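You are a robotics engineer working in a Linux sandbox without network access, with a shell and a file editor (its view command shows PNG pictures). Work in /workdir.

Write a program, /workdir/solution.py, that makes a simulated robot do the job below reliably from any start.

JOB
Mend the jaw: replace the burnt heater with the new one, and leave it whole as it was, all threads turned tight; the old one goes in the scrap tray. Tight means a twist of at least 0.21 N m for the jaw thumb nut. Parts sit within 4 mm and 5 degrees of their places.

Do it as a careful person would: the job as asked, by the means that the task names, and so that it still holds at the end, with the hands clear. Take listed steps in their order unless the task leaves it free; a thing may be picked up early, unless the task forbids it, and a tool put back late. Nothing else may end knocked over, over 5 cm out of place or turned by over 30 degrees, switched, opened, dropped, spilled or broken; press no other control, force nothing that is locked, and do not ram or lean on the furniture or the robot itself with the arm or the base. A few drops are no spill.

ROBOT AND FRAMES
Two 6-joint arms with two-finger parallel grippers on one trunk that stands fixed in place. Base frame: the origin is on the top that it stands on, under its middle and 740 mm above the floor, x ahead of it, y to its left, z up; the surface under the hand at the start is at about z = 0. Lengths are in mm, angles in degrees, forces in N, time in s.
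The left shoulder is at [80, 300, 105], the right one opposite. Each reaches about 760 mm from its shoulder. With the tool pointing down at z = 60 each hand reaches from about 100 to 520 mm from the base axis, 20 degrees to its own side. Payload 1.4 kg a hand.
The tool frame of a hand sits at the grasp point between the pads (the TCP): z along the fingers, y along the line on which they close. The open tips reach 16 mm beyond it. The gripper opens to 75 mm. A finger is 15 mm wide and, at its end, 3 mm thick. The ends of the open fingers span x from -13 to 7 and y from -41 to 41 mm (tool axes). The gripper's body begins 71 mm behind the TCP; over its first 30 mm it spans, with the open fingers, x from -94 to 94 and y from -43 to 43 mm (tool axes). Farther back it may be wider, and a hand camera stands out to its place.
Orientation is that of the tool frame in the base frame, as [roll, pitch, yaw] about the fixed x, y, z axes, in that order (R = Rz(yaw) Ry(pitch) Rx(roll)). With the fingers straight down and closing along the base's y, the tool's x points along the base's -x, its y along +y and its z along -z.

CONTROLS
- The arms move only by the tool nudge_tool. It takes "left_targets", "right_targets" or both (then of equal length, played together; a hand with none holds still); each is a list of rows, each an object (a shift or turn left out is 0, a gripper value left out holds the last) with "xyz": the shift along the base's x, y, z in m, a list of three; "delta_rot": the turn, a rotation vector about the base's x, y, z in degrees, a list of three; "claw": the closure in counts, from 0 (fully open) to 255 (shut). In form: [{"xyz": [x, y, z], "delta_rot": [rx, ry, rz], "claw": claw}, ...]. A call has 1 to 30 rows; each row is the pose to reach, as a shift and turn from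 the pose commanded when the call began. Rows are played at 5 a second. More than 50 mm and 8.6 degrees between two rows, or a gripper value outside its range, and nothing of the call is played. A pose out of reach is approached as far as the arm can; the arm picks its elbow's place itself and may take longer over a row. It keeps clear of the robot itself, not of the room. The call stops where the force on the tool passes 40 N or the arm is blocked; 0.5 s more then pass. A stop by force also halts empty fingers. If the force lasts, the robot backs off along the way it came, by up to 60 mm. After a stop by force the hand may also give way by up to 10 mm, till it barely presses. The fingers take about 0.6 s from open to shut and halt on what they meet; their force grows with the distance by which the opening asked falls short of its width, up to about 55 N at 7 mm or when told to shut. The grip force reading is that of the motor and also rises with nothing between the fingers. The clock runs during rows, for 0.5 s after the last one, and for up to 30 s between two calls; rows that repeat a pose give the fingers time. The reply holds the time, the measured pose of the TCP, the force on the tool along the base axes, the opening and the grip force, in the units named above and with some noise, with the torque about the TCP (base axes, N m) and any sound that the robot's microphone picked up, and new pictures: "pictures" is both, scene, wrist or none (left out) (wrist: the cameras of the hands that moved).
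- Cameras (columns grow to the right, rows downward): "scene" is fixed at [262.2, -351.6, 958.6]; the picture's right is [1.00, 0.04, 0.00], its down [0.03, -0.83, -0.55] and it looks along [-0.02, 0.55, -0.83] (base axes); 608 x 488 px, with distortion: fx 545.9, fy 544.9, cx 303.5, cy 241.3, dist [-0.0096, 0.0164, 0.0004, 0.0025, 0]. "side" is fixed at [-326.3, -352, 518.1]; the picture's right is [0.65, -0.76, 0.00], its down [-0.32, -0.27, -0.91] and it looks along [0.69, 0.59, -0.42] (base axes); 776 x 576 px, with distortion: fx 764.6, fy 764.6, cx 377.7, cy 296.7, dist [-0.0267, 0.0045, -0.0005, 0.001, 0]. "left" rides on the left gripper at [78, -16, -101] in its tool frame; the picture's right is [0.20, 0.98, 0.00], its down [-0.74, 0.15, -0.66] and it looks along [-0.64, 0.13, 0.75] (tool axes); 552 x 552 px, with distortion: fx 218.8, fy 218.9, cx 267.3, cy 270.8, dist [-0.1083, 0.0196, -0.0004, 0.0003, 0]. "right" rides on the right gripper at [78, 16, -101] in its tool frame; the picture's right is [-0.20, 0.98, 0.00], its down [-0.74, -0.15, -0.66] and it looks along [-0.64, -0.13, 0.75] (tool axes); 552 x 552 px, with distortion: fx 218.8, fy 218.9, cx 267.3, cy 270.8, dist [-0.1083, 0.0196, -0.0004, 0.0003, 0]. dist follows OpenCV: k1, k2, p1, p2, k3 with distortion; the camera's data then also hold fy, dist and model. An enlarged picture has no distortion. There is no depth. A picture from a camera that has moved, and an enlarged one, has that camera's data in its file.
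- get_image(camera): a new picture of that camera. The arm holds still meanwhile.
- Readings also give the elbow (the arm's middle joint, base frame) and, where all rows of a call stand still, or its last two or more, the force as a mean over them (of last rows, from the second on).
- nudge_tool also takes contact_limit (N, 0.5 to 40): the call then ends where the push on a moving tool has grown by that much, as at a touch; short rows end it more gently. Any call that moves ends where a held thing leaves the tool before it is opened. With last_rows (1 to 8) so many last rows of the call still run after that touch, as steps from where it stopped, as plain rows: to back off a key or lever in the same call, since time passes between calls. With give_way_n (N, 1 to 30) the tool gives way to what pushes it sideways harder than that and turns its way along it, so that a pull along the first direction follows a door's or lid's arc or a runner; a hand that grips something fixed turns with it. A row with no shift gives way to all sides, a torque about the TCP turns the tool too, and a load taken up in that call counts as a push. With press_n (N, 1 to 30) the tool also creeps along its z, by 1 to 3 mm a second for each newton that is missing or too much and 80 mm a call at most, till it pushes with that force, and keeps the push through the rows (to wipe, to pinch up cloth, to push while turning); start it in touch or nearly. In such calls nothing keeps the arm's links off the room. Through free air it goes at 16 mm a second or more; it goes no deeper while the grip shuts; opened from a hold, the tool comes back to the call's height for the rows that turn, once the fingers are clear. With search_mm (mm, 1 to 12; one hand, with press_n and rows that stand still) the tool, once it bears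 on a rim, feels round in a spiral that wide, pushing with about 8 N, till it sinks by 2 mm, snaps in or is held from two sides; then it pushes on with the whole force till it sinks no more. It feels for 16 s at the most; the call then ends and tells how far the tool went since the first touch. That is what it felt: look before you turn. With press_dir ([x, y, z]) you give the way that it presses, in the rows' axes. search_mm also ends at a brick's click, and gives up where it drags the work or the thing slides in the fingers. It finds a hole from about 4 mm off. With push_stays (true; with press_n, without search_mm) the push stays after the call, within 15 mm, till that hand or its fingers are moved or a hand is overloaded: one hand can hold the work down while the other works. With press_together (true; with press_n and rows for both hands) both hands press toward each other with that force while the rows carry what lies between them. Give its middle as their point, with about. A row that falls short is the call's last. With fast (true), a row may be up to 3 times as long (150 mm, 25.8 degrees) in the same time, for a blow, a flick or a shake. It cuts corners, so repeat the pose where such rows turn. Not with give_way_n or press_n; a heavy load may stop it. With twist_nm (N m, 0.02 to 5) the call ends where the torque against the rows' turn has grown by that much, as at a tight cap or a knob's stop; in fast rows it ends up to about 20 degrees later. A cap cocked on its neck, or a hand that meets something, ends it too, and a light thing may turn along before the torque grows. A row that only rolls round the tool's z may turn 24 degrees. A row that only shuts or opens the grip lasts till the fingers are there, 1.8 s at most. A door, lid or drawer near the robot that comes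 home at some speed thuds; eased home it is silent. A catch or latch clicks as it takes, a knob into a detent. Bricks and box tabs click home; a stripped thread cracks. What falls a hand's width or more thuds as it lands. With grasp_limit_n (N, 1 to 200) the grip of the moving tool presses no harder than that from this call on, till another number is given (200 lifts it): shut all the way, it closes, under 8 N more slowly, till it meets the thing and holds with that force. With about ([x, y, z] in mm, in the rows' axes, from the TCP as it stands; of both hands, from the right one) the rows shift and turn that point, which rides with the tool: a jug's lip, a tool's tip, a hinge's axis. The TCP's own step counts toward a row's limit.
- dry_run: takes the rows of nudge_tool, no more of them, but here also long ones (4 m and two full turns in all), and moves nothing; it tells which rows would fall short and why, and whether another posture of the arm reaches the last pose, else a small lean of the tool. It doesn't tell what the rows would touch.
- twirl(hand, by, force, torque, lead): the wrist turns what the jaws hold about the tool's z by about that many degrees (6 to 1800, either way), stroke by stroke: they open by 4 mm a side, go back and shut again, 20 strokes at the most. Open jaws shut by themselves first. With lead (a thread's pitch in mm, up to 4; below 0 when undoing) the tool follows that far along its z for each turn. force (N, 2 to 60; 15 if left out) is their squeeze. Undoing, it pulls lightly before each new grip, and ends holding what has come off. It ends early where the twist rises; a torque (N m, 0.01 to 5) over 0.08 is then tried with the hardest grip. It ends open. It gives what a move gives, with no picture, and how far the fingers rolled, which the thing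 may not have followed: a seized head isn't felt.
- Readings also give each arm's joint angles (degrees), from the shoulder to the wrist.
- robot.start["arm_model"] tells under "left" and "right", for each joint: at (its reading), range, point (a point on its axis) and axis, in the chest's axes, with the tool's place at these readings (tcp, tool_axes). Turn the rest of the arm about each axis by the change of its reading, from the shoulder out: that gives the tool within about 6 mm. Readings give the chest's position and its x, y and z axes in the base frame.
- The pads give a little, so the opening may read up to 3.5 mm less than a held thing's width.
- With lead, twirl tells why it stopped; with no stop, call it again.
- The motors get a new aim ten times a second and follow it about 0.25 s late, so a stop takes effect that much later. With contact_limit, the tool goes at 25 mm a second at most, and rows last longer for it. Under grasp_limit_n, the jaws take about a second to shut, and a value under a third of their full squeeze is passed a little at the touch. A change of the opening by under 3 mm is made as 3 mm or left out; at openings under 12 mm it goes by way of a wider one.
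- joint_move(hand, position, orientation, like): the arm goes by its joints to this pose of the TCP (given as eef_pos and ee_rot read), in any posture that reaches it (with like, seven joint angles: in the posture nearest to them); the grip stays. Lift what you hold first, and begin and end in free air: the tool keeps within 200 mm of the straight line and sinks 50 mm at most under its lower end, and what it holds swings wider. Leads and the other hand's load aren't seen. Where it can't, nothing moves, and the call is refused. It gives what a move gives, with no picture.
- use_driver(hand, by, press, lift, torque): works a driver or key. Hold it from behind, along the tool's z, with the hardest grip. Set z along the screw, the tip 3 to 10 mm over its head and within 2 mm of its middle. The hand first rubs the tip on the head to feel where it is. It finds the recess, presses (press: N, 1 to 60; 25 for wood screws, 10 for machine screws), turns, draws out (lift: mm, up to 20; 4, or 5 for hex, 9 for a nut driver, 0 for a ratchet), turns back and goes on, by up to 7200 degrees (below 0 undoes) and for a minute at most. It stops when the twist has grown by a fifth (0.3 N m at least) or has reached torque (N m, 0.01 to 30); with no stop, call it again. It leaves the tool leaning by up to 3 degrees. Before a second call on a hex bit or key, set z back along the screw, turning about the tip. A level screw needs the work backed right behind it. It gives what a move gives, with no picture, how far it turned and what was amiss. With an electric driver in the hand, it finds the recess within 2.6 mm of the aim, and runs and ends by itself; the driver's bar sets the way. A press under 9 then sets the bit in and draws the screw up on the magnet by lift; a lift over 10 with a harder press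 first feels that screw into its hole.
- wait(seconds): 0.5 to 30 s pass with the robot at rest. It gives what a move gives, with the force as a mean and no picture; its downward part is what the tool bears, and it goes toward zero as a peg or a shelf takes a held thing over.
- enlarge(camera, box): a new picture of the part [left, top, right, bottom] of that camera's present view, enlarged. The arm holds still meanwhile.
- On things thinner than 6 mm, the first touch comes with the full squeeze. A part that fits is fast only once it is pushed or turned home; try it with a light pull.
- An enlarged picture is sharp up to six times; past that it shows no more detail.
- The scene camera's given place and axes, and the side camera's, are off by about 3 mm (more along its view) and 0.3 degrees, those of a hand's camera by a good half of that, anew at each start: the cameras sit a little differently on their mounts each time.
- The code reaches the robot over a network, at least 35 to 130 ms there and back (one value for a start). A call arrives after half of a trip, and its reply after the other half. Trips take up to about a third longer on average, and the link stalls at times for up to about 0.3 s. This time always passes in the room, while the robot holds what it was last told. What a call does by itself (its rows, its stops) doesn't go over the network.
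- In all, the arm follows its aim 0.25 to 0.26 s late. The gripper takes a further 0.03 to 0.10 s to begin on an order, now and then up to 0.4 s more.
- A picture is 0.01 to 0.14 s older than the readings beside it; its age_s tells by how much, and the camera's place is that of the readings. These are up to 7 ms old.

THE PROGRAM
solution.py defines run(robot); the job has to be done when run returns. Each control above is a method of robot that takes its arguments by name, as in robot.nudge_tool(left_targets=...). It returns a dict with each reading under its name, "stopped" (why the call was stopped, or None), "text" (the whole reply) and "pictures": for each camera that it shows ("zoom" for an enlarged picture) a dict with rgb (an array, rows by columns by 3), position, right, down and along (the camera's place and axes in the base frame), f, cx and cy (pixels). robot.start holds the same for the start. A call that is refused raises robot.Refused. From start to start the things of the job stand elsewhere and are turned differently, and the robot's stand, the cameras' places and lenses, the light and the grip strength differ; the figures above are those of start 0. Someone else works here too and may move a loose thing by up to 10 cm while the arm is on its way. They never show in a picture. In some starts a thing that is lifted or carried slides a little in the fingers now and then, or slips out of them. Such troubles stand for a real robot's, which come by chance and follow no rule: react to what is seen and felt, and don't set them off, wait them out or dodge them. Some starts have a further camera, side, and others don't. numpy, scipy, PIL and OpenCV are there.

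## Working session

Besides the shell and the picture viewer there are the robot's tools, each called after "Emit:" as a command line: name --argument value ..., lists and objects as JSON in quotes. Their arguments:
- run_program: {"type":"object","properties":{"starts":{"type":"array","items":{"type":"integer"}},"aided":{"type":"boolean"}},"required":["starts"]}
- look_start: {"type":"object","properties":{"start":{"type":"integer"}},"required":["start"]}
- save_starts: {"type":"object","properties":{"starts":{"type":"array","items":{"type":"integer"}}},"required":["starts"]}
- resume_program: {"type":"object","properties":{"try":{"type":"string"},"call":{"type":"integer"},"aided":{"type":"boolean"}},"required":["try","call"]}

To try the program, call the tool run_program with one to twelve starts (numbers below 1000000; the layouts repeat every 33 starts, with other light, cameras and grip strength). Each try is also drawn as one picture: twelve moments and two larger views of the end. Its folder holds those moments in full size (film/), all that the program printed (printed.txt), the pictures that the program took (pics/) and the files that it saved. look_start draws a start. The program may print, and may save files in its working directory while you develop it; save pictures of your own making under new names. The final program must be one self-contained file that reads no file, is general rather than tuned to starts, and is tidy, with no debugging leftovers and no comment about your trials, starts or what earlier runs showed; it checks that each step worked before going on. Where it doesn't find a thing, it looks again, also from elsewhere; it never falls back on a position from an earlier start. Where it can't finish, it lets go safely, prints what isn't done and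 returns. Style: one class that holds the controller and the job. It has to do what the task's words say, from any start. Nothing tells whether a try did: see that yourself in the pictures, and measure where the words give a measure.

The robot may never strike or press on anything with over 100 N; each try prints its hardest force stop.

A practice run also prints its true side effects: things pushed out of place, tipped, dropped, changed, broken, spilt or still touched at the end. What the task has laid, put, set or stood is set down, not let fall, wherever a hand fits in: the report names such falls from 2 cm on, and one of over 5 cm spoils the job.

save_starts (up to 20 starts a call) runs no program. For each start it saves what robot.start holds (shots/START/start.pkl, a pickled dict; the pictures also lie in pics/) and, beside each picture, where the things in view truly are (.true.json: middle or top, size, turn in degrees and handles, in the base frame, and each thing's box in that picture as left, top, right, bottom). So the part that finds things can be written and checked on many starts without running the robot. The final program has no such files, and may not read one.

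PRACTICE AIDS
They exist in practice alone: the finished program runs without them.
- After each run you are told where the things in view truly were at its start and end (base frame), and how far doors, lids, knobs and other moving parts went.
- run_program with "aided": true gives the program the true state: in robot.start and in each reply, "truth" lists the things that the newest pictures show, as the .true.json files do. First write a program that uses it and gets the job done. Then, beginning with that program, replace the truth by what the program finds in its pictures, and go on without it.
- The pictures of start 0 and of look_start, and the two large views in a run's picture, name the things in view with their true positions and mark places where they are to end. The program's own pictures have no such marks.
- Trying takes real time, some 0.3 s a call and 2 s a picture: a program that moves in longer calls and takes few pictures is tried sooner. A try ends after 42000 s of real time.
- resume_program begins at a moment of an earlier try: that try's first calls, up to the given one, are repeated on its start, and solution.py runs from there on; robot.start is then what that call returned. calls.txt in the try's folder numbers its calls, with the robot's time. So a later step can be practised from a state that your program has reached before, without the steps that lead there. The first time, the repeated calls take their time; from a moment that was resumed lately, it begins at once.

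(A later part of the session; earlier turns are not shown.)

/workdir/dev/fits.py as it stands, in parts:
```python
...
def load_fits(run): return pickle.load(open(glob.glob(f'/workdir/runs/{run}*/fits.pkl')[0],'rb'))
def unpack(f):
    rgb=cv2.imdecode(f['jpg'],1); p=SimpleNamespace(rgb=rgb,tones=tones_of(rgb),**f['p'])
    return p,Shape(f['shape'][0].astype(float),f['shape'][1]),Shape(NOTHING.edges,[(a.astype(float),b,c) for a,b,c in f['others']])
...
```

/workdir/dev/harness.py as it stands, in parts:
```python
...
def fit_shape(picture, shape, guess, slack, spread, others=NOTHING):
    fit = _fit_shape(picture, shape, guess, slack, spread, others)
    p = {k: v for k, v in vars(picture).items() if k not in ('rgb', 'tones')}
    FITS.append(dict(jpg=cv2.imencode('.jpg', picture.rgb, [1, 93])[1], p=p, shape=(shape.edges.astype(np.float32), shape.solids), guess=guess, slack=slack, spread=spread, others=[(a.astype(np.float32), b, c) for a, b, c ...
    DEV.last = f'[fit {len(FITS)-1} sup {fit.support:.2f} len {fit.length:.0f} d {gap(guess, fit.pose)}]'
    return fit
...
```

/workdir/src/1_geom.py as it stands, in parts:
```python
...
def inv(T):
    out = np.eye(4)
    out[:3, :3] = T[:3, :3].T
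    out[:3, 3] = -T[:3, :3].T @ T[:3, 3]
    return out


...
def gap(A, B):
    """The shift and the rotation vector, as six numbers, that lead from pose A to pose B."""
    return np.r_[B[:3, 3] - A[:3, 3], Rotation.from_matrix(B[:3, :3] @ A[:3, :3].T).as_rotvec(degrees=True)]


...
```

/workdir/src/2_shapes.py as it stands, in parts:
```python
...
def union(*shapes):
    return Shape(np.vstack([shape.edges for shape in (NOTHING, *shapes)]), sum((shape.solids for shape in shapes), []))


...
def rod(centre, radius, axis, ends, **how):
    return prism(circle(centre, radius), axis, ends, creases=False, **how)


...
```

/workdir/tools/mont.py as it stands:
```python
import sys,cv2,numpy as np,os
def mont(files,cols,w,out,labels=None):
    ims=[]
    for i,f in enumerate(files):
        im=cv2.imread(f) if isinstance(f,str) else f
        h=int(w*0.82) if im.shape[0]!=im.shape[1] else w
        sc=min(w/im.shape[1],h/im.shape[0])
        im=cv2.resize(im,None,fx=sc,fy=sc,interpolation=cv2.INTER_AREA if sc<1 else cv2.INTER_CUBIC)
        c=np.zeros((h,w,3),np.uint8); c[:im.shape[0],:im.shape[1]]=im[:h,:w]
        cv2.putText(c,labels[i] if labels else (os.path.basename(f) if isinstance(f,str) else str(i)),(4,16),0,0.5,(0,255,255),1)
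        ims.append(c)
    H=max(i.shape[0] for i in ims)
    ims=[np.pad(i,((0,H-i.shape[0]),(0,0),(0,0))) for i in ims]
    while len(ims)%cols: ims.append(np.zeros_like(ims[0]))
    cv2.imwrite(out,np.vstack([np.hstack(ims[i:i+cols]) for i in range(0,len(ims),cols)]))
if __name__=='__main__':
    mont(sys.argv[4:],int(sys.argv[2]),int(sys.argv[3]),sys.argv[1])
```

```bash
cd /workdir && cat runs/013*/trace.txt | cut -c1-330 | sed -n '/== 5/,$p'; cat dev/fits.py; cat dev/lib.py
```

```text
== 5 fit_heater
 > pick new heater
 > choose_grasp new heater
 < grasp [ -0.   0.   9.   0. 180.   0.] lean 0.0
    1 rows [0. 0. 0. 0. 0. 0.] claw 28  -> #292 t338.4 J[-242.47   -6.54   50.99] z[0.12 0.2 ] yaw -178.0 F[-0.3, 1.2, -0.5] Tz 0.03 w28.5 g0.0
 > travel
    30 rows [ 244.57 -260.79   49.63    5.19    1.01 -134.15]   -> #293 t345.4 J[102.17 -15.9  104.99] z[ 0.27 -0.05] yaw 47.8 F[-1.8, -0.7, -0.4] Tz 0.07 w28.5 g0.2
    11 rows [ 83.46 -91.04 -32.48   1.89  -0.83 -48.08]   -> #294 t348.3 J[222.3  -20.82  75.06] z[-0.29  0.1 ] yaw -0.4 F[-3.0, 0.7, -0.1] Tz 0.03 w28.5 g0.0
    1 rows [ 2.45  0.03 -1.04 -0.27 -0.14  0.02]   -> #295 t349.1 J[224.6  -18.86  73.82] z[0.02 0.3 ] yaw -0.3 F[-1.7, 0.3, 0.3] Tz 0.02 w28.5 g0.0
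  measure rest True [fit 8 sup 0.74 len 416 d [ 0.7   4.47  3.1  -0.14 -0.15  0.23]] like 0.89 J [231.39 -17.5    3.1    0.01  -0.21  -0.12] 
  measure new heater True [fit 9 sup 0.67 len 257 d [ 0.96 -1.81  0.01  0.    0.   -0.06]] like 1.00 J [223.26 -16.09  28.07   0.01  -0.2   -0.17] 
    2 rows [  2.01   3.22 -18.6   -0.3   -0.06   0.14]   -> #298 t350.4 J[222.47 -15.64  54.28] z[-0.09 -0.22] yaw -0.1 F[1.7, -0.1, 1.0] Tz 0.01 w28.5 g0.0
    1 rows [ 0.24 -0.88  0.88 -0.04 -0.38 -0.09]   -> #299 t351.1 J[224.15 -15.79  54.  ] z[0.21 0.07] yaw -0.3 F[2.2, 0.3, -0.1] Tz 0.0 w28.5 g0.0
    1 rows [-0.86  0.42  1.08 -0.04  0.05  0.09]   -> #300 t351.9 J[223.44 -15.52  55.66] z[0.32 0.16] yaw -0.3 F[4.0, 0.2, -0.4] Tz 0.0 w28.5 g0.0
  measure rest True [fit 10 sup 0.70 len 404 d [ 0.2   1.15  0.94 -0.15 -0.17  0.07]] like 0.88 J [230.72 -16.55   4.05   0.02  -0.43  -0.05] 
  measure new heater True [fit 11 sup 0.65 len 289 d [ 0.28 -0.89  0.01  0.    0.   -0.  ]] like 0.86 J [221.36 -14.98  28.98   0.02  -0.43  -0.05] 
    1 rows [-0.1   2.1  -5.4  -0.11 -0.17  0.26]   -> #303 t353.0 J[221.13 -15.06  49.99] z[ 0.51 -0.15] yaw -0.1 F[1.7, -1.0, 0.4] Tz -0.01 w28.5 g0.0
 > lower 0
    7 rows [  0.3   -0.08 -12.03   0.17  -0.07   0.02]  {'contact_limit': 6} -> #304 t355.0 J[221.45 -14.59  38.28] z[ 0.61 -0.05] yaw 0.0 F[-2.3, -0.3, -0.8] Tz -0.03 w28.5 g0.0
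 < short 0.31
    1 rows [0. 0. 0. 0. 0. 0.] claw 0 {'grasp_limit_n': 50} -> #305 t356.1 J[222.41 -13.55  39.94] z[0.92 0.14] yaw 0.1 F[3.0, -1.1, 3.0] Tz 0.06 w11.5 g47.4
    6 rows [-0.4   0.02 32.    0.   -0.   -0.  ]   -> #306 t357.9 J[222.47 -13.24  71.58] z[1.02 0.34] yaw 0.1 F[-2.5, 0.5, -0.5] Tz 0.04 w11.5 g47.3
 > put 12 1 3
 > travel
    11 rows [-145.45  169.32   14.6     1.61   -0.41    0.05]   -> #307 t360.8 J[ 1.21 -1.93 81.34] z[ 0.17 -0.52] yaw 0.2 F[2.0, 0.4, -1.4] Tz 0.0 w11.5 g47.1
    1 rows [ 2.2   0.51  3.05  0.17 -0.58 -0.18]   -> #308 t361.6 J[ 2.71 -0.01 84.05] z[0.5  0.27] yaw -0.1 F[0.9, 1.3, -0.8] Tz 0.03 w11.5 g47.5
 > hold_over 24 3
  fix True [fit 12 sup 0.79 len 661 d [ 1.28 -1.22  0.22  0.09 -0.16 -0.24]] change [-1.52  1.08 -0.31 -0.06  0.19  0.22]
  measure new heater True [fit 13 sup 0.61 len 196 d [ 1.78 -1.59 -3.89 -0.57 -0.58 -0.11]] like 0.67 J [ 2.01 -0.26 68.89  0.08 -0.72  0.03] in hand [-1.13  0.12 14.85]
 > hold_over 12 1
    1 rows [-0.11  0.55 -7.76  0.43  0.57  0.  ]   -> #311 t362.8 J[ 1.57  0.69 78.25] z[-0.18  0.08] yaw 0.0 F[0.0, 0.3, -0.6] Tz -0.02 w11.5 g47.2
    1 rows [-1.49  0.36 -2.16  0.04  0.16  0.1 ]   -> #312 t363.6 J[-0.38  0.06 75.09] z[-0.18 -0.02] yaw 0.2 F[0.8, 0.3, -0.8] Tz -0.01 w11.5 g47.3
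    1 rows [ 0.31 -0.63  1.04  0.11  0.09 -0.1 ]   -> #313 t364.3 J[ 0.57 -0.33 75.21] z[-0.19 -0.02] yaw 0.1 F[-0.6, -0.2, -1.7] Tz -0.03 w11.5 g47.4
  fix True [fit 14 sup 0.84 len 593 d [-0.54  0.58 -0.08  0.09  0.05  0.1 ]] change [-0.1  -0.58  0.24 -0.09  0.03 -0.14]
  measure new heater True [fit 15 sup 0.57 len 208 d [ 0.24 -0.41 -1.42 -0.48 -0.48  0.01]] like 0.72 J [ 2.46 -0.83 59.28 -0.1  -0.86 -0.14] in hand [-1.6   0.   16.26]
    1 rows [-0.17  1.15  1.89  0.65  0.56  0.18]   -> #316 t365.5 J[ 0.77  1.18 77.84] z[-0.89  0.43] yaw -0.2 F[-0.2, -1.1, -1.8] Tz 0.0 w11.5 g47.8
    1 rows [-1.4  -0.31 -0.34 -0.24  0.38  0.31]   -> #317 t366.2 J[ 0.71  0.85 77.95] z[-1.02 -0.05] yaw 0.3 F[-0.7, -0.3, -1.2] Tz -0.01 w11.5 g47.9
    1 rows [-1.1  -0.11 -0.34  0.04 -0.05 -0.17]   -> #318 t367.0 J[-0.13  0.28 77.77] z[-1.12 -0.16] yaw 0.3 F[0.8, 1.0, -1.4] Tz -0.02 w11.5 g47.8
  fix True [fit 16 sup 0.83 len 590 d [-0.56  0.08 -0.11  0.07  0.    0.06]] change [-0.4  -0.25 -0.28 -0.08  0.03 -0.04]
  measure new heater True [fit 17 sup 0.61 len 208 d [ 0.15 -0.68 -1.87 -0.69 -0.7   0.18]] like 0.67 J [ 1.63 -0.6  59.33 -0.23 -0.9   0.31] in hand [-2.22 -0.37 18.12]
 > lower 3
    7 rows [  0.46   0.37 -13.2    0.78   0.49  -0.26]  {'contact_limit': 6} -> #321 t369.6 J[-0.41 -0.22 68.56] z[-2.2  0.1] yaw -0.0 F[-0.9, 0.0, 0.2] Tz 0.02 w11.5 g47.1 stopped in row 7 (right hand): the force on the tool changed by as much as was asked; the commanded pose now lies on the row's line, as far along as the tool
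 < short 1.07
    1 rows [0. 0. 0. 0. 0. 0.] claw 28  -> #322 t370.6 J[-0.48 -0.14 68.76] z[-2.2  0.1] yaw -0.0 F[0.3, 0.0, 0.0] Tz 0.0 w28.5 g0.0
    5 rows [-0.35 -0.16 30.08 -0.   -0.   -0.  ]   -> #323 t372.1 J[-1.17 -0.09 97.99] z[-2.2 -0. ] yaw 0.1 F[0.0, 0.3, -1.0] Tz 0.04 w28.5 g0.1
  fix True [fit 18 sup 0.86 len 644 d [-0.04 -0.02  0.57 -0.08 -0.03 -0.02]] change [-0.65 -0.35 -0.68  0.06  0.08  0.05]
  measure new heater True [fit 19 sup 0.58 len 282 d [-0.89  0.17 -0.   -0.   -0.    0.28]] like 1.00 J [ 0.55 -0.51 49.3  -0.   -0.    0.28] 
== 6 fit_bar
 > pick bar
 > choose_grasp bar
 < grasp [ -0.    0.   31.5   0.  180.    0. ] lean 0.0
    1 rows [0. 0. 0. 0. 0. 0.] claw 34  -> #326 t373.3 J[-0.77  0.26 97.48] z[-2.26  0.06] yaw -0.1 F[-0.4, -0.2, -1.5] Tz -0.02 w34.4 g0.1
 > travel
    10 rows [-108.82 -151.81  -26.15   -3.31   -0.58    0.03]   -> #327 t375.9 J[  23.84 -178.88   71.81] z[-0.37 -0.56] yaw -0.2 F[0.4, 0.3, 0.7] Tz -0.02 w34.4 g0.1
  measure bar True [fit 20 sup 0.83 len 352 d [ 0.78 -0.13 -0.64 -0.08 -0.08  0.06]] like 1.00 J [  24.29 -179.34   -1.68   -0.6     0.05    0.13] 
    3 rows [  1.67  -0.11 -24.07  -0.21  -0.28   0.29]   -> #329 t377.2 J[  25.44 -178.11   48.53] z[-0.06 -0.25] yaw 0.1 F[-1.5, 0.8, 1.0] Tz -0.02 w34.4 g0.1
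    1 rows [-1.4   0.19 -0.71 -0.25  0.23  0.05]   -> #330 t378.0 J[  23.33 -179.35   47.61] z[ 0.03 -0.66] yaw 0.5 F[1.2, -1.1, 0.6] Tz 0.0 w34.4 g0.0
    1 rows [ 0.9  -0.51  0.19  0.1   0.01 -0.33]   -> #331 t378.7 J[  24.14 -179.71   47.17] z[-0.07 -0.65] yaw 0.2 F[-0.3, 1.4, 0.0] Tz 0.0 w34.4 g0.0
  measure bar True [fit 21 sup 0.74 len 370 d [-0.24 -0.04 -0.06  0.03  0.03 -0.18]] like 1.00 J [  24.15 -179.54   -1.74   -0.6     0.09   -0.05] 
    1 rows [ 1.33  0.49 -5.31  0.09 -0.12 -0.2 ]   -> #333 t379.7 J[  24.53 -178.52   42.61] z[-0.07 -0.66] yaw 0.2 F[0.7, 0.4, 0.2] Tz -0.01 w34.4 g0.1
    1 rows [-0.72 -0.29 -0.82  0.06 -0.03 -0.2 ]   -> #334 t380.4 J[  24.15 -178.61   40.84] z[ 0.04 -0.57] yaw 0.1 F[0.8, 0.4, 0.3] Tz -0.01 w34.4 g0.1
    1 rows [-0.42 -0.49  0.88  0.06  0.11 -0.11]   -> #335 t381.2 J[  24.2  -179.76   40.96] z[-0.07 -0.68] yaw -0.2 F[0.2, -0.2, -1.4] Tz 0.0 w34.4 g0.1
 > lower 0
    6 rows [  0.59   0.4  -11.3    0.06  -0.03   0.2 ]  {'contact_limit': 6} -> #336 t382.9 J[  24.28 -179.14   30.26] z[-0.07 -0.67] yaw -0.1 F[0.1, -0.3, 0.5] Tz 0.05 w34.4 g0.1
 < short 0.5
    1 rows [0. 0. 0. 0. 0. 0.] claw 0 {'grasp_limit_n': 50} -> #337 t384.7 J[  24.16 -178.74   30.16] z[-0.16 -0.67] yaw -0.0 F[-1.0, -0.3, -0.1] Tz 0.02 w13.7 g51.6
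    6 rows [-0.58  0.01 32.16 -0.   -0.    0.  ]   -> #338 t386.4 J[  25.82 -177.66   60.34] z[ 0.14 -0.48] yaw -0.1 F[-0.1, 0.4, -3.4] Tz 0.0 w13.7 g51.1
 > put 27 0.7 3
 > travel
    12 rows [106.11 151.39  59.97   1.91  -0.68   0.25]   -> #339 t389.4 J[  0.51  -0.94 123.19] z[0.37 0.14] yaw 0.0 F[-0.9, -0.3, -3.0] Tz -0.02 w13.7 g51.5
    1 rows [ 0.26  1.06 -2.41  0.21  0.42 -0.  ]   -> #340 t390.2 J[  0.95   0.05 120.92] z[ 0.07 -0.15] yaw -0.1 F[0.3, 0.9, -2.2] Tz -0.03 w13.7 g51.6
 > hold_over 39 3
  fix True [fit 22 sup 0.90 len 344 d [ 0.73  0.41 -0.18  0.44 -0.25 -0.02]] change [-1.25 -0.03 -0.17 -0.22  0.11  0.  ]
  measure bar True [fit 23 sup 0.81 len 351 d [-0.01  0.03  0.93 -0.74 -0.75  0.16]] like 0.86 J [ 0.29 -1.18 89.67 -0.4  -1.28  0.06] in hand [-0.06  0.   30.98]
 > hold_over 27 0.7
    2 rows [  1.07   0.32 -12.89   1.14   0.64   0.01]   -> #343 t391.6 J[  1.06  -0.44 108.65] z[-1.14 -0.13] yaw -0.5 F[-0.1, 0.8, -1.9] Tz 0.01 w13.7 g52.1
    1 rows [-0.05  0.68 -0.65  0.07 -0.1   0.4 ]   -> #344 t392.3 J[ -0.17  -0.18 106.41] z[-1.16 -0.42] yaw 0.2 F[-0.1, 0.0, -2.7] Tz 0.01 w13.7 g51.7
    1 rows [ 0.65 -0.41  1.65  0.28 -0.31 -0.29]   -> #345 t393.1 J[  0.64  -0.32 105.87] z[-1.16 -0.22] yaw -0.0 F[1.6, 1.1, -3.7] Tz -0.01 w13.7 g51.5
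  fix True [fit 24 sup 0.90 len 341 d [ 0.17 -0.27  0.34  0.2  -0.18 -0.04]] change [-0.77  0.04 -0.44  0.02  0.06 -0.03]
  measure bar True [fit 25 sup 0.80 len 349 d [ 0.02  0.02  0.22 -0.1  -0.11  0.01]] like 0.86 J [-0.54 -0.92 74.68 -0.23 -0.07  0.09] in hand [-0.06  0.04 30.76]
    1 rows [ 0.95  0.13  2.33  0.21 -0.11 -0.07]   -> #348 t394.2 J[  1.8    1.84 108.63] z[-0.96  0.31] yaw -0.1 F[0.6, 0.5, -2.2] Tz -0.02 w13.7 g51.9
    1 rows [-2.14 -0.54 -0.95  0.    0.45 -0.05]   -> #349 t395.0 J[  0.26  -1.31 107.76] z[-1.36  0.21] yaw -0.2 F[1.5, 1.9, -2.3] Tz -0.03 w13.7 g52.2
    1 rows [ 1.16  0.66 -0.05 -0.22  0.1   0.05]   -> #350 t395.8 J[  0.53   0.61 109.41] z[-1.36  0.11] yaw -0.1 F[-1.3, -0.1, -3.8] Tz 0.02 w13.7 g51.6
  fix True [fit 26 sup 0.90 len 337 d [-0.43 -0.09 -0.23  0.16 -0.07  0.02]] change [-0.3  -0.06  0.18 -0.02 -0.02 -0.05]
  measure bar True [fit 27 sup 0.80 len 349 d [ 0.01  0.01 -0.06  0.02  0.01  0.01]] like 0.86 J [-0.3   0.48 78.78  0.14  0.07 -0.  ] in hand [-0.06  0.05 30.82]
 > lower 3
    16 rows [  0.3   -0.33 -31.84  -0.15   0.05  -0.  ]  {'contact_limit': 6} -> #353 t399.2 J[ 0.39  0.61 88.84] z[-1.04  0.08] yaw -0.0 F[-0.3, 0.0, -1.0] Tz -0.02 w13.7 g51.8 stopped in row 12 (right hand): the force on the tool changed by as much as was asked; the commanded pose now lies on the row's line, as far along as th
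    6 rows [ -0.17  -0.61 -11.1    0.09   0.23  -0.12]  {'contact_limit': 10} -> #354 t400.5 J[ 0.44  0.12 87.56] z[-1.24  0.19] yaw -0.1 F[-2.0, -0.6, -1.0] Tz -0.02 w13.7 g51.3 stopped in row 4 (right hand): the force on the tool changed by as much as was asked; the commanded pose now lies on the row's line, as far along as th
 < short 6.75
    1 rows [0. 0. 0. 0. 0. 0.] claw 34  -> #355 t401.5 J[-0.38  0.85 87.69] z[-1.64  0.3 ] yaw -0.1 F[-1.7, -0.5, -1.6] Tz 0.01 w33.7 g0.0
    5 rows [-0.38 -0.17 30.01 -0.01  0.    0.  ]   -> #356 t403.0 J[ -0.52   1.08 116.01] z[-1.74  0.1 ] yaw -0.1 F[0.3, -0.8, -0.6] Tz 0.01 w33.7 g0.1
  fix True [fit 28 sup 0.77 len 621 d [ 0.08 -0.72  6.74 -1.01  0.02  0.09]] change [-0.56 -0.98 -5.65  0.7  -0.02 -0.09]
  measure bar True [fit 29 sup 0.87 len 354 d [0.08 0.11 0.91 0.07 0.09 0.08]] like 1.00 J [-0.02  0.13 50.91 -0.02  0.11  0.08] 
"""fits.py RUN idx,idx,... [cols w]: overlays of logged fits"""
from lib import *
def load_fits(run): return pickle.load(open(glob.glob(f'/workdir/runs/{run}*/fits.pkl')[0],'rb'))
def unpack(f):
    rgb=cv2.imdecode(f['jpg'],1); p=SimpleNamespace(rgb=rgb,tones=tones_of(rgb),**f['p'])
    return p,Shape(f['shape'][0].astype(float),f['shape'][1]),Shape(NOTHING.edges,[(a.astype(float),b,c) for a,b,c in f['others']])
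if __name__=='__main__':
    F=load_fits(sys.argv[1]); ims=[];labs=[]
    for i in map(int,sys.argv[2].split(',')):
        f=F[i]; p,s,o=unpack(f); im=overlay(p,s,f['fit'][0],o,sc=2); px=outline(p,s,f['fit'][0],o)[1]; lo,hi=(np.maximum(px.min(0)-60,0).astype(int)*2,(px.max(0)+60).astype(int)*2) if len(px) else ((0,0),(9999,9999)); im=im[lo[1]:hi[1],lo[0]:hi[0]]; ims.append(im); labs.append(f"{i} {f['tag']} {f['fit'][1]:.2f}")
    mont(ims,int(sys.argv[3]) if len(sys.argv)>3 else 3,int(sys.argv[4]) if len(sys.argv)>4 else 450,'/workdir/view/m1.png',labs)
import sys,pickle,json,glob,os,time
sys.path.insert(0,'/workdir/tools')
from mont import mont
for f in sorted(glob.glob('/workdir/src/[1-9]_*.py')): exec(compile(open(f).read(),f,'exec'))
np.set_printoptions(precision=2,suppress=True,linewidth=200)
def load_pic(png):
    d=json.load(open(png[:-4]+'.json')); d['rgb']=cv2.imread(png)[:,:,::-1].copy(); return picture_of(d,camera_of(d))
def overlay(p,shape,T,others=NOTHING,sc=1,im=None,col=(255,0,255)):
    if im is None: im=cv2.resize(p.rgb[:,:,::-1],None,fx=sc,fy=sc,interpolation=cv2.INTER_CUBIC)
    for u in outline(p,shape,T,others)[1]: cv2.circle(im,tuple(((u+0.5)*sc-0.5).round().astype(int)),2 if sc==2 else 1 if sc>2 else 0,col,-1)
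    return im
def truth(s):
    T={}
    for f in glob.glob(f'/workdir/shots/{s}/pics/*.true.json'):
        for t in json.load(open(f))['things']:
            if 'centre' in t: T[t['name']]=pose((*t['centre'][:2],0),(0,0,t['yaw']))
    return T
STARTS=[s for s in sorted(map(int,os.listdir('/workdir/shots'))) if os.path.exists(f'/workdir/shots/{s}/start.pkl')]
def start_of(s): return pickle.load(open(f'/workdir/shots/{s}/start.pkl','rb'))
```

```bash
cd /workdir && ls runs/013*/ runs/013*/film; cat shots/1/pics/000_scene.true.json | head -80
```

```text
runs/013_start1/:
calls.txt
ckpt_5.pkl
ckpt_6.pkl
ckpt_7.pkl
film
film.png
fits.pkl
pics
printed.txt
solution.py
trace.txt

runs/013_start1/film:
00_254s.png
01_269s.png
02_283s.png
03_283s.png
04_298s.png
05_314s.png
06_333s.png
07_351s.png
08_371s.png
09_371s.png
10_390s.png
11_403s.png
{"time_s": 0.0, "things": [{"name": "new heater", "centre": [520.0, -323.0, 26.0], "size": [19.0, 19.0, 163.0], "yaw": 45.0, "tilt": 90, "foot_top_z": [15.0, 37.0], "box": [366, 202, 410, 241]}, {"name": "clamp bar", "centre": [357.0, -138.0, 65.0], "size": [140.0, 58.0, 29.0], "yaw": -45.0, "tilt": 0, "foot_top_z": [50.0, 79.0], "box": [276, 240, 348, 297]}, {"name": "jaw thumb nut", "centre": [311.0, -120.0, 79.0], "size": [28.0, 28.0, 30.0], "yaw": -45.0, "tilt": 0, "foot_top_z": [64.0, 94.0], "box": [298, 263, 314, 284]}, {"name": "jaw thumb nut", "centre": [403.0, -156.0, 79.0], "size": [28.0, 28.0, 30.0], "yaw": -45.0, "tilt": 0, "foot_top_z": [64.0, 94.0], "box": [312, 230, 327, 249]}, {"name": "burnt heater", "centre": [375.0, -156.0, 50.0], "size": [19.0, 19.0, 163.0], "yaw": 56.0, "tilt": 90, "foot_top_z": [40.0, 59.0], "box": [335, 239, 347, 249]}, {"name": "scrap tray", "top": [159.0, 46.0, 4.0], "size": [200.0, 100.0], "yaw":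 -43.0}, {"name": "leaflet", "centre": [494.0, 4.0, 133.0], "size": [420.0, 193.0, 265.0], "yaw": -46.0, "tilt": 0, "foot_top_z": [0.0, 265.0], "box": [161, 88, 335, 316]}, {"name": "scrap tray", "centre": [159.0, 46.0, 18.0], "size": [210.0, 110.0, 35.0], "yaw": -43.0, "tilt": 0, "foot_top_z": [0.0, 35.0], "box": [135, 315, 278, 448]}]}
```

```bash
cd /workdir/dev && cat > t_heater.py <<'E'
from fits import *
F=load_fits('013')
base=None
for i in (13,15,17):
    f=F[i]; p,s,o=unpack(f)
    # undo the drift: in-hand pose of the grasp
    g=f['guess']; 
    if i==13: d=np.eye(4)
    g0=g@d
    for spread in ((5,0.3,1.5,0.1,1.5,0.2),(5,0.3,0.1,0.1,0.1,0.2),(5,0.5,0.1,0.1,1,0.3),(5,3,3,0.1,3,3)):
        fit=fit_shape(p,s,g0,5,spread,o); print(i,spread,round(fit.support,2),gap(np.eye(4),inv(g0)@fit.pose))
    d=inv(f['fit'][0])@g0
E
python3 t_heater.py; python3 fits.py 013 9,11,13,15,17,19 3 520
```

```text
13 (5, 0.3, 1.5, 0.1, 1.5, 0.2) 0.61 [ 2.39  0.12 -3.9  -0.   -0.81 -0.11]
13 (5, 0.3, 0.1, 0.1, 0.1, 0.2) 0.48 [-2.72  0.12  0.02 -0.   -0.01  0.07]
13 (5, 0.5, 0.1, 0.1, 1, 0.3) 0.56 [ 0.84  0.3   0.84 -0.    1.64 -0.2 ]
13 (5, 3, 3, 0.1, 3, 3) 0.63 [ 2.57  0.01 -4.51 -0.   -1.07 -0.12]
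15 (5, 0.3, 1.5, 0.1, 1.5, 0.2) 0.55 [ 1.41  0.18 -4.33 -0.   -1.49 -0.04]
15 (5, 0.3, 0.1, 0.1, 0.1, 0.2) 0.43 [-3.14  0.25  0.01 -0.   -0.02 -0.1 ]
15 (5, 0.5, 0.1, 0.1, 1, 0.3) 0.44 [-3.03  0.25 -0.19 -0.   -0.4  -0.02]
15 (5, 3, 3, 0.1, 3, 3) 0.56 [-0.88  0.17 -5.01 -0.   -2.68  0.21]
17 (5, 0.3, 1.5, 0.1, 1.5, 0.2) 0.59 [ 0.39 -0.16 -5.59  0.   -2.7   0.15]
17 (5, 0.3, 0.1, 0.1, 0.1, 0.2) 0.5 [-1.22  0.17 -0.   -0.    0.05  0.05]
17 (5, 0.5, 0.1, 0.1, 1, 0.3) 0.55 [-0.62  0.21  0.41 -0.    0.81 -0.05]
17 (5, 3, 3, 0.1, 3, 3) 0.64 [ 0.66 -0.19 -6.97 -0.   -3.37  0.46]
```

View /workdir/view/m1.png

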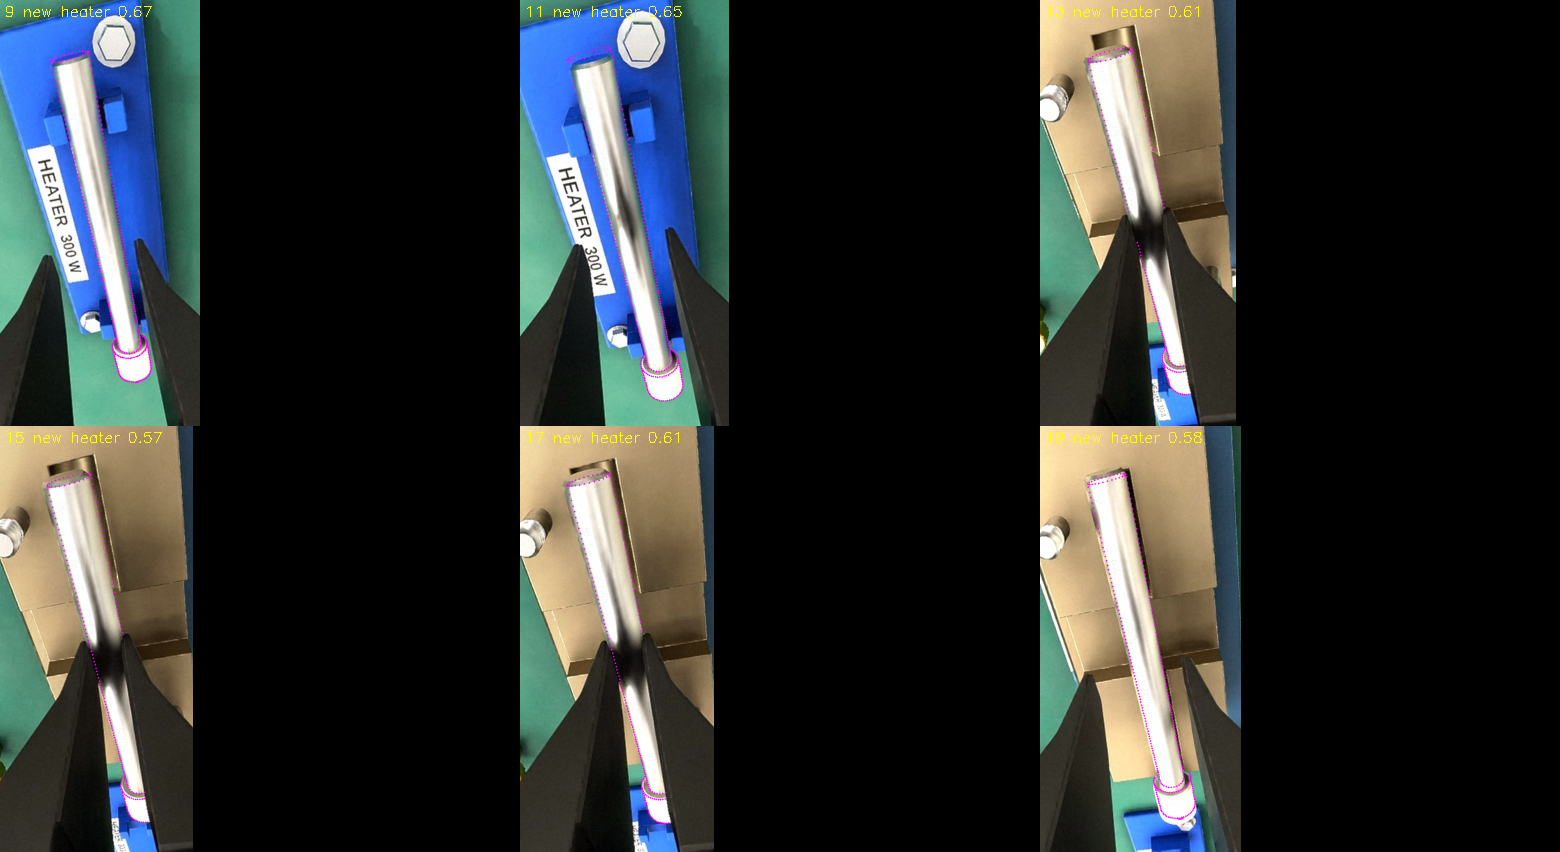

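```bash
cd /workdir/dev && grep -h "measure.*heater" ../runs/01[23]*/trace.txt | cut -c1-260; cat > t_heater.py <<'E'
from fits import *
F=load_fits('013')
print([(i,f['tag']) for i,f in enumerate(F)])
for r,tail in ((6.1,-56),(5.9,-56),(5.9,-55),(5.7,-55),(6.0,-54)):
  H=union(rod((0, 0), r, 0, (tail, 77.4)), rod((0, 0), 9.4, 0, (77.4, 97.5)), rod((0, 0), 2.2, 0, (97.5, 107)))
  print('r',r,'tail',tail)
  for i,f in enumerate(F):
    if 'heater' not in f['tag']: continue
    p,s,o=unpack(f); g=f['guess']
    fit=fit_shape(p,H,g,5,(5,3,4,0.1,3,3),o); print('   ',i,f['tag'],round(fit.support,2),gap(np.eye(4),inv(g)@fit.pose), 'sd',np.sqrt(np.diag(np.linalg.inv(fit.firm))))
E
python3 t_heater.py
```

```text
  measure burnt heater True [fit 7 sup 0.65 len 260 d [-1.95  3.17  9.85  3.32  3.34 -0.38]] like 1.00 J [-3.62  0.88 59.15  0.    4.71 -0.38] 
  measure burnt heater True [fit 9 sup 0.64 len 287 d [ 0.43 -0.31 -0.44  0.12  0.13 -0.11]] like 1.00 J [-3.1   0.96 58.7  -0.    4.89 -0.49] 
  measure burnt heater True [fit 1 sup 0.56 len 248 d [-1.1   0.69  0.    0.    0.    0.26]] like 1.00 J [-1.26 -0.29 49.3   0.    0.    0.26] 
  measure burnt heater True [fit 3 sup 0.56 len 285 d [ 1.02 -0.79 -0.    0.    0.   -0.01]] like 1.00 J [ 0.02 -0.13 49.3   0.    0.    0.25] 
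  measure burnt heater True [fit 5 sup 0.80 len 192 d [-1.31  1.39 -0.85  0.22  0.24  0.09]] like 1.00 J [-249.15   -4.21   57.08   -1.2     0.17 -177.91] in hand [-1.67 -0.13  8.61]
  measure burnt heater True [fit 6 sup 0.78 len 194 d [-0.02  0.04 -0.11  0.01  0.01 -0.  ]] like 1.00 J [-245.81   -4.69   58.61   -0.34   -0.25 -178.1 ] in hand [-1.71 -0.14  8.72]
  measure burnt heater True [fit 7 sup 0.66 len 284 d [ 1.63  1.49  0.   -0.    0.   -0.96]] like 1.00 J [-245.67   -3.76   11.22   -0.27   -0.   -178.89] 
  measure new heater True [fit 9 sup 0.67 len 257 d [ 0.96 -1.81  0.01  0.    0.   -0.06]] like 1.00 J [223.26 -16.09  28.07   0.01  -0.2   -0.17] 
  measure new heater True [fit 11 sup 0.65 len 289 d [ 0.28 -0.89  0.01  0.    0.   -0.  ]] like 0.86 J [221.36 -14.98  28.98   0.02  -0.43  -0.05] 
  measure new heater True [fit 13 sup 0.61 len 196 d [ 1.78 -1.59 -3.89 -0.57 -0.58 -0.11]] like 0.67 J [ 2.01 -0.26 68.89  0.08 -0.72  0.03] in hand [-1.13  0.12 14.85]
  measure new heater True [fit 15 sup 0.57 len 208 d [ 0.24 -0.41 -1.42 -0.48 -0.48  0.01]] like 0.72 J [ 2.46 -0.83 59.28 -0.1  -0.86 -0.14] in hand [-1.6   0.   16.26]
  measure new heater True [fit 17 sup 0.61 len 208 d [ 0.15 -0.68 -1.87 -0.69 -0.7   0.18]] like 0.67 J [ 1.63 -0.6  59.33 -0.23 -0.9   0.31] in hand [-2.22 -0.37 18.12]
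  measure new heater True [fit 19 sup 0.58 len 282 d [-0.89  0.17 -0.   -0.   -0.    0.28]] like 1.00 J [ 0.55 -0.51 49.3  -0.   -0.    0.28] 
[(0, 'fix'), (1, 'burnt heater'), (2, 'fix'), (3, 'burnt heater'), (4, 'tray'), (5, 'burnt heater'), (6, 'burnt heater'), (7, 'burnt heater'), (8, 'rest'), (9, 'new heater'), (10, 'rest'), (11, 'new heater'), (12, 'fix'), (13, 'new heater'), (14, 'fix'), (15, 'new heater'), (16, 'fix'), (17, 'new heater'), (18, 'fix'), (19, 'new heater'), (20, 'bar'), (21, 'bar'), (22, 'fix'), (23, 'bar'), (24, 'fix'), (25, 'bar'), (26, 'fix'), (27, 'bar'), (28, 'fix'), (29, 'bar')]
r 6.1 tail -56
    1 burnt heater 0.69 [ 0.86  0.56  1.48  0.    1.79 -0.25] sd [0.31 0.09 0.72 0.1  0.55 0.09]
    3 burnt heater 0.62 [-1.06  0.3   3.1   0.    1.13 -0.15] sd [0.24 0.09 0.52 0.1  0.4  0.08]
    5 burnt heater 0.79 [ 1.95 -0.14 -1.01 -0.   -0.4   0.11] sd [0.17 0.11 0.43 0.1  0.35 0.09]
    6 burnt heater 0.76 [ 0.06  0.01 -0.02 -0.    0.05  0.01] sd [0.17 0.11 0.44 0.1  0.35 0.09]
    7 burnt heater 0.8 [-0.19 -1.9   2.78  0.   -1.95 -0.74] sd [0.15 0.08 0.5  0.1  0.41 0.07]
    9 new heater 0.65 [ 1.99 -0.63 -0.45  0.    0.14 -0.07] sd [0.25 0.1  0.79 0.1  0.59 0.09]
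    11 new heater 0.64 [ 2.69 -0.33  0.85 -0.    1.34 -0.15] sd [0.24 0.09 0.55 0.1  0.4  0.07]
    13 new heater 0.63 [ 2.61 -0.01 -4.61 -0.   -1.12 -0.12] sd [0.23 0.12 0.54 0.1  0.42 0.1 ]
    15 new heater 0.57 [ 0.65 -0.18 -2.03 -0.   -1.01  0.1 ] sd [0.22 0.13 0.56 0.1  0.43 0.1 ]
    17 new heater 0.63 [ 0.86 -0.42 -2.8  -0.   -1.5   0.36] sd [0.18 0.13 0.53 0.1  0.42 0.1 ]
    19 new heater 0.71 [-0.94 -0.7  -2.31  0.   -4.3   0.47] sd [0.15 0.09 0.8  0.1  0.76 0.08]
r 5.9 tail -56
    1 burnt heater 0.68 [-0.82  0.86  4.5   0.    2.83 -0.32] sd [0.24 0.09 0.63 0.1  0.5  0.09]
    3 burnt heater 0.56 [-1.78  0.64  5.66  0.    2.49 -0.32] sd [0.26 0.09 0.51 0.1  0.39 0.08]
    5 burnt heater 0.77 [ 1.37  0.23  1.94  0.    1.41 -0.17] sd [0.18 0.11 0.42 0.1  0.35 0.09]
    6 burnt heater 0.77 [-0.54  0.37  2.93 -0.    1.74 -0.27] sd [0.18 0.11 0.42 0.1  0.34 0.08]
    7 burnt heater 0.77 [-0.96 -1.53  5.86 -0.   -0.21 -0.92] sd [0.19 0.08 0.51 0.1  0.41 0.07]
    9 new heater 0.62 [ 1.52 -0.57  1.57  0.    1.17 -0.12] sd [0.31 0.1  0.88 0.1  0.64 0.09]
    11 new heater 0.61 [ 2.3  -0.85 -1.26  0.   -0.22  0.14] sd [0.2  0.09 0.59 0.1  0.46 0.09]
    13 new heater 0.65 [ 0.9   0.33 -2.11 -0.   -0.25 -0.19] sd [0.19 0.11 0.5  0.1  0.39 0.09]
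    15 new heater 0.59 [-1.26  0.2   0.96 -0.    0.1  -0.04] sd [0.18 0.12 0.51 0.1  0.4  0.1 ]
    17 new heater 0.64 [-1.39  0.01  0.71 -0.   -0.17  0.18] sd [0.16 0.12 0.51 0.1  0.4  0.09]
    19 new heater 0.65 [-1.44 -0.35  1.01  0.   -2.73  0.32] sd [0.16 0.08 0.68 0.1  0.59 0.08]
r 5.9 tail -55
    1 burnt heater 0.68 [-1.83  0.89  4.96  0.    2.58 -0.3 ] sd [0.24 0.09 0.63 0.1  0.5  0.09]
    3 burnt heater 0.62 [-0.19  0.51  2.38 -0.    1.01 -0.08] sd [0.2  0.09 0.47 0.1  0.38 0.08]
    5 burnt heater 0.77 [ 0.36  0.27  2.16  0.    1.14 -0.11] sd [0.18 0.1  0.42 0.1  0.35 0.09]
    6 burnt heater 0.77 [-1.55  0.41  3.13  0.    1.49 -0.21] sd [0.17 0.11 0.42 0.1  0.34 0.08]
    7 burnt heater 0.78 [-1.91 -1.49  6.07 -0.   -0.55 -0.88] sd [0.18 0.08 0.5  0.1  0.41 0.07]
    9 new heater 0.65 [ 1.87 -0.65  0.81  0.    0.85 -0.08] sd [0.26 0.1  0.79 0.1  0.58 0.09]
    11 new heater 0.66 [ 0.58  0.1   4.91 -0.    2.97 -0.33] sd [0.21 0.08 0.49 0.1  0.35 0.07]
    13 new heater 0.65 [-0.13  0.39 -1.79 -0.   -0.48 -0.13] sd [0.19 0.11 0.5  0.1  0.39 0.09]
    15 new heater 0.6 [-2.29  0.26  1.27 -0.   -0.13  0.02] sd [0.18 0.12 0.51 0.1  0.4  0.09]
    17 new heater 0.64 [-0.95 -0.02  0.4  -0.   -0.25  0.21] sd [0.21 0.12 0.54 0.1  0.41 0.1 ]
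    19 new heater 0.66 [-2.39 -0.36  1.    0.   -3.07  0.33] sd [0.15 0.08 0.66 0.1  0.59 0.08]
r 5.7 tail -55
    1 burnt heater 0.64 [-2.37  1.17  7.49  0.    3.93 -0.39] sd [0.27 0.09 0.65 0.1  0.5  0.09]
    3 burnt heater 0.63 [-0.24  0.57  2.64  0.    1.17 -0.36] sd [0.19 0.09 0.48 0.1  0.38 0.08]
    5 burnt heater 0.77 [-0.27  0.61  4.9   0.    2.77 -0.38] sd [0.2  0.1  0.39 0.1  0.3  0.08]
    6 burnt heater 0.77 [-2.17  0.76  5.97  0.    3.14 -0.49] sd [0.19 0.1  0.4  0.1  0.29 0.08]
    7 burnt heater 0.7 [-1.21 -1.1   9.7   0.    1.96 -1.15] sd [0.23 0.08 0.56 0.1  0.43 0.08]
    9 new heater 0.65 [ 0.48 -0.22  6.26  0.    3.5  -0.35] sd [0.3  0.09 0.75 0.1  0.52 0.08]
    11 new heater 0.63 [ 0.44 -0.01  5.51  0.    3.3  -0.42] sd [0.23 0.08 0.52 0.1  0.37 0.08]
    13 new heater 0.66 [-0.67  0.68  0.69 -0.    0.92 -0.34] sd [0.2  0.11 0.49 0.1  0.39 0.09]
    15 new heater 0.61 [-1.87  0.48  3.43 -0.    1.44 -0.21] sd [0.25 0.11 0.53 0.1  0.4  0.09]
    17 new heater 0.66 [-2.91  0.38  3.55 -0.    0.93  0.08] sd [0.17 0.11 0.49 0.1  0.39 0.09]
    19 new heater 0.65 [-3.47  0.12  6.19  0.   -0.18  0.11] sd [0.18 0.08 0.64 0.1  0.53 0.08]
r 6.0 tail -54
    1 burnt heater 0.68 [-1.41  0.76  3.56  0.    1.92 -0.25] sd [0.31 0.09 0.71 0.1  0.55 0.09]
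    3 burnt heater 0.63 [-1.52  0.49  4.03  0.    1.5  -0.12] sd [0.19 0.08 0.45 0.1  0.36 0.08]
    5 burnt heater 0.76 [-0.37  0.12  0.87 -0.   -0.08  0.1 ] sd [0.17 0.11 0.43 0.1  0.36 0.09]
    6 burnt heater 0.75 [-2.21  0.2   1.44  0.    1.16 -0.15] sd [0.17 0.11 0.42 0.1  0.39 0.1 ]
    7 burnt heater 0.77 [-1.27 -1.67  4.6   0.   -1.22 -0.81] sd [0.18 0.08 0.52 0.1  0.47 0.08]
    9 new heater 0.67 [ 0.89 -0.53  1.06  0.    0.53 -0.09] sd [0.23 0.09 0.74 0.1  0.55 0.09]
    11 new heater 0.64 [ 1.65 -0.88 -1.79 -0.   -0.84  0.25] sd [0.2  0.09 0.6  0.1  0.48 0.09]
    13 new heater 0.63 [-0.89  0.33 -2.56  0.   -1.3   0.  ] sd [0.18 0.12 0.51 0.1  0.4  0.09]
    15 new heater 0.58 [-1.65  0.06 -0.34 -0.   -0.9   0.13] sd [0.22 0.12 0.56 0.1  0.43 0.1 ]
    17 new heater 0.64 [-1.42 -0.18 -1.19 -0.   -1.37  0.41] sd [0.18 0.12 0.53 0.1  0.42 0.1 ]
    19 new heater 0.71 [-3.11 -0.52 -0.36 -0.   -4.15  0.45] sd [0.12 0.08 0.62 0.1  0.62 0.08]
```

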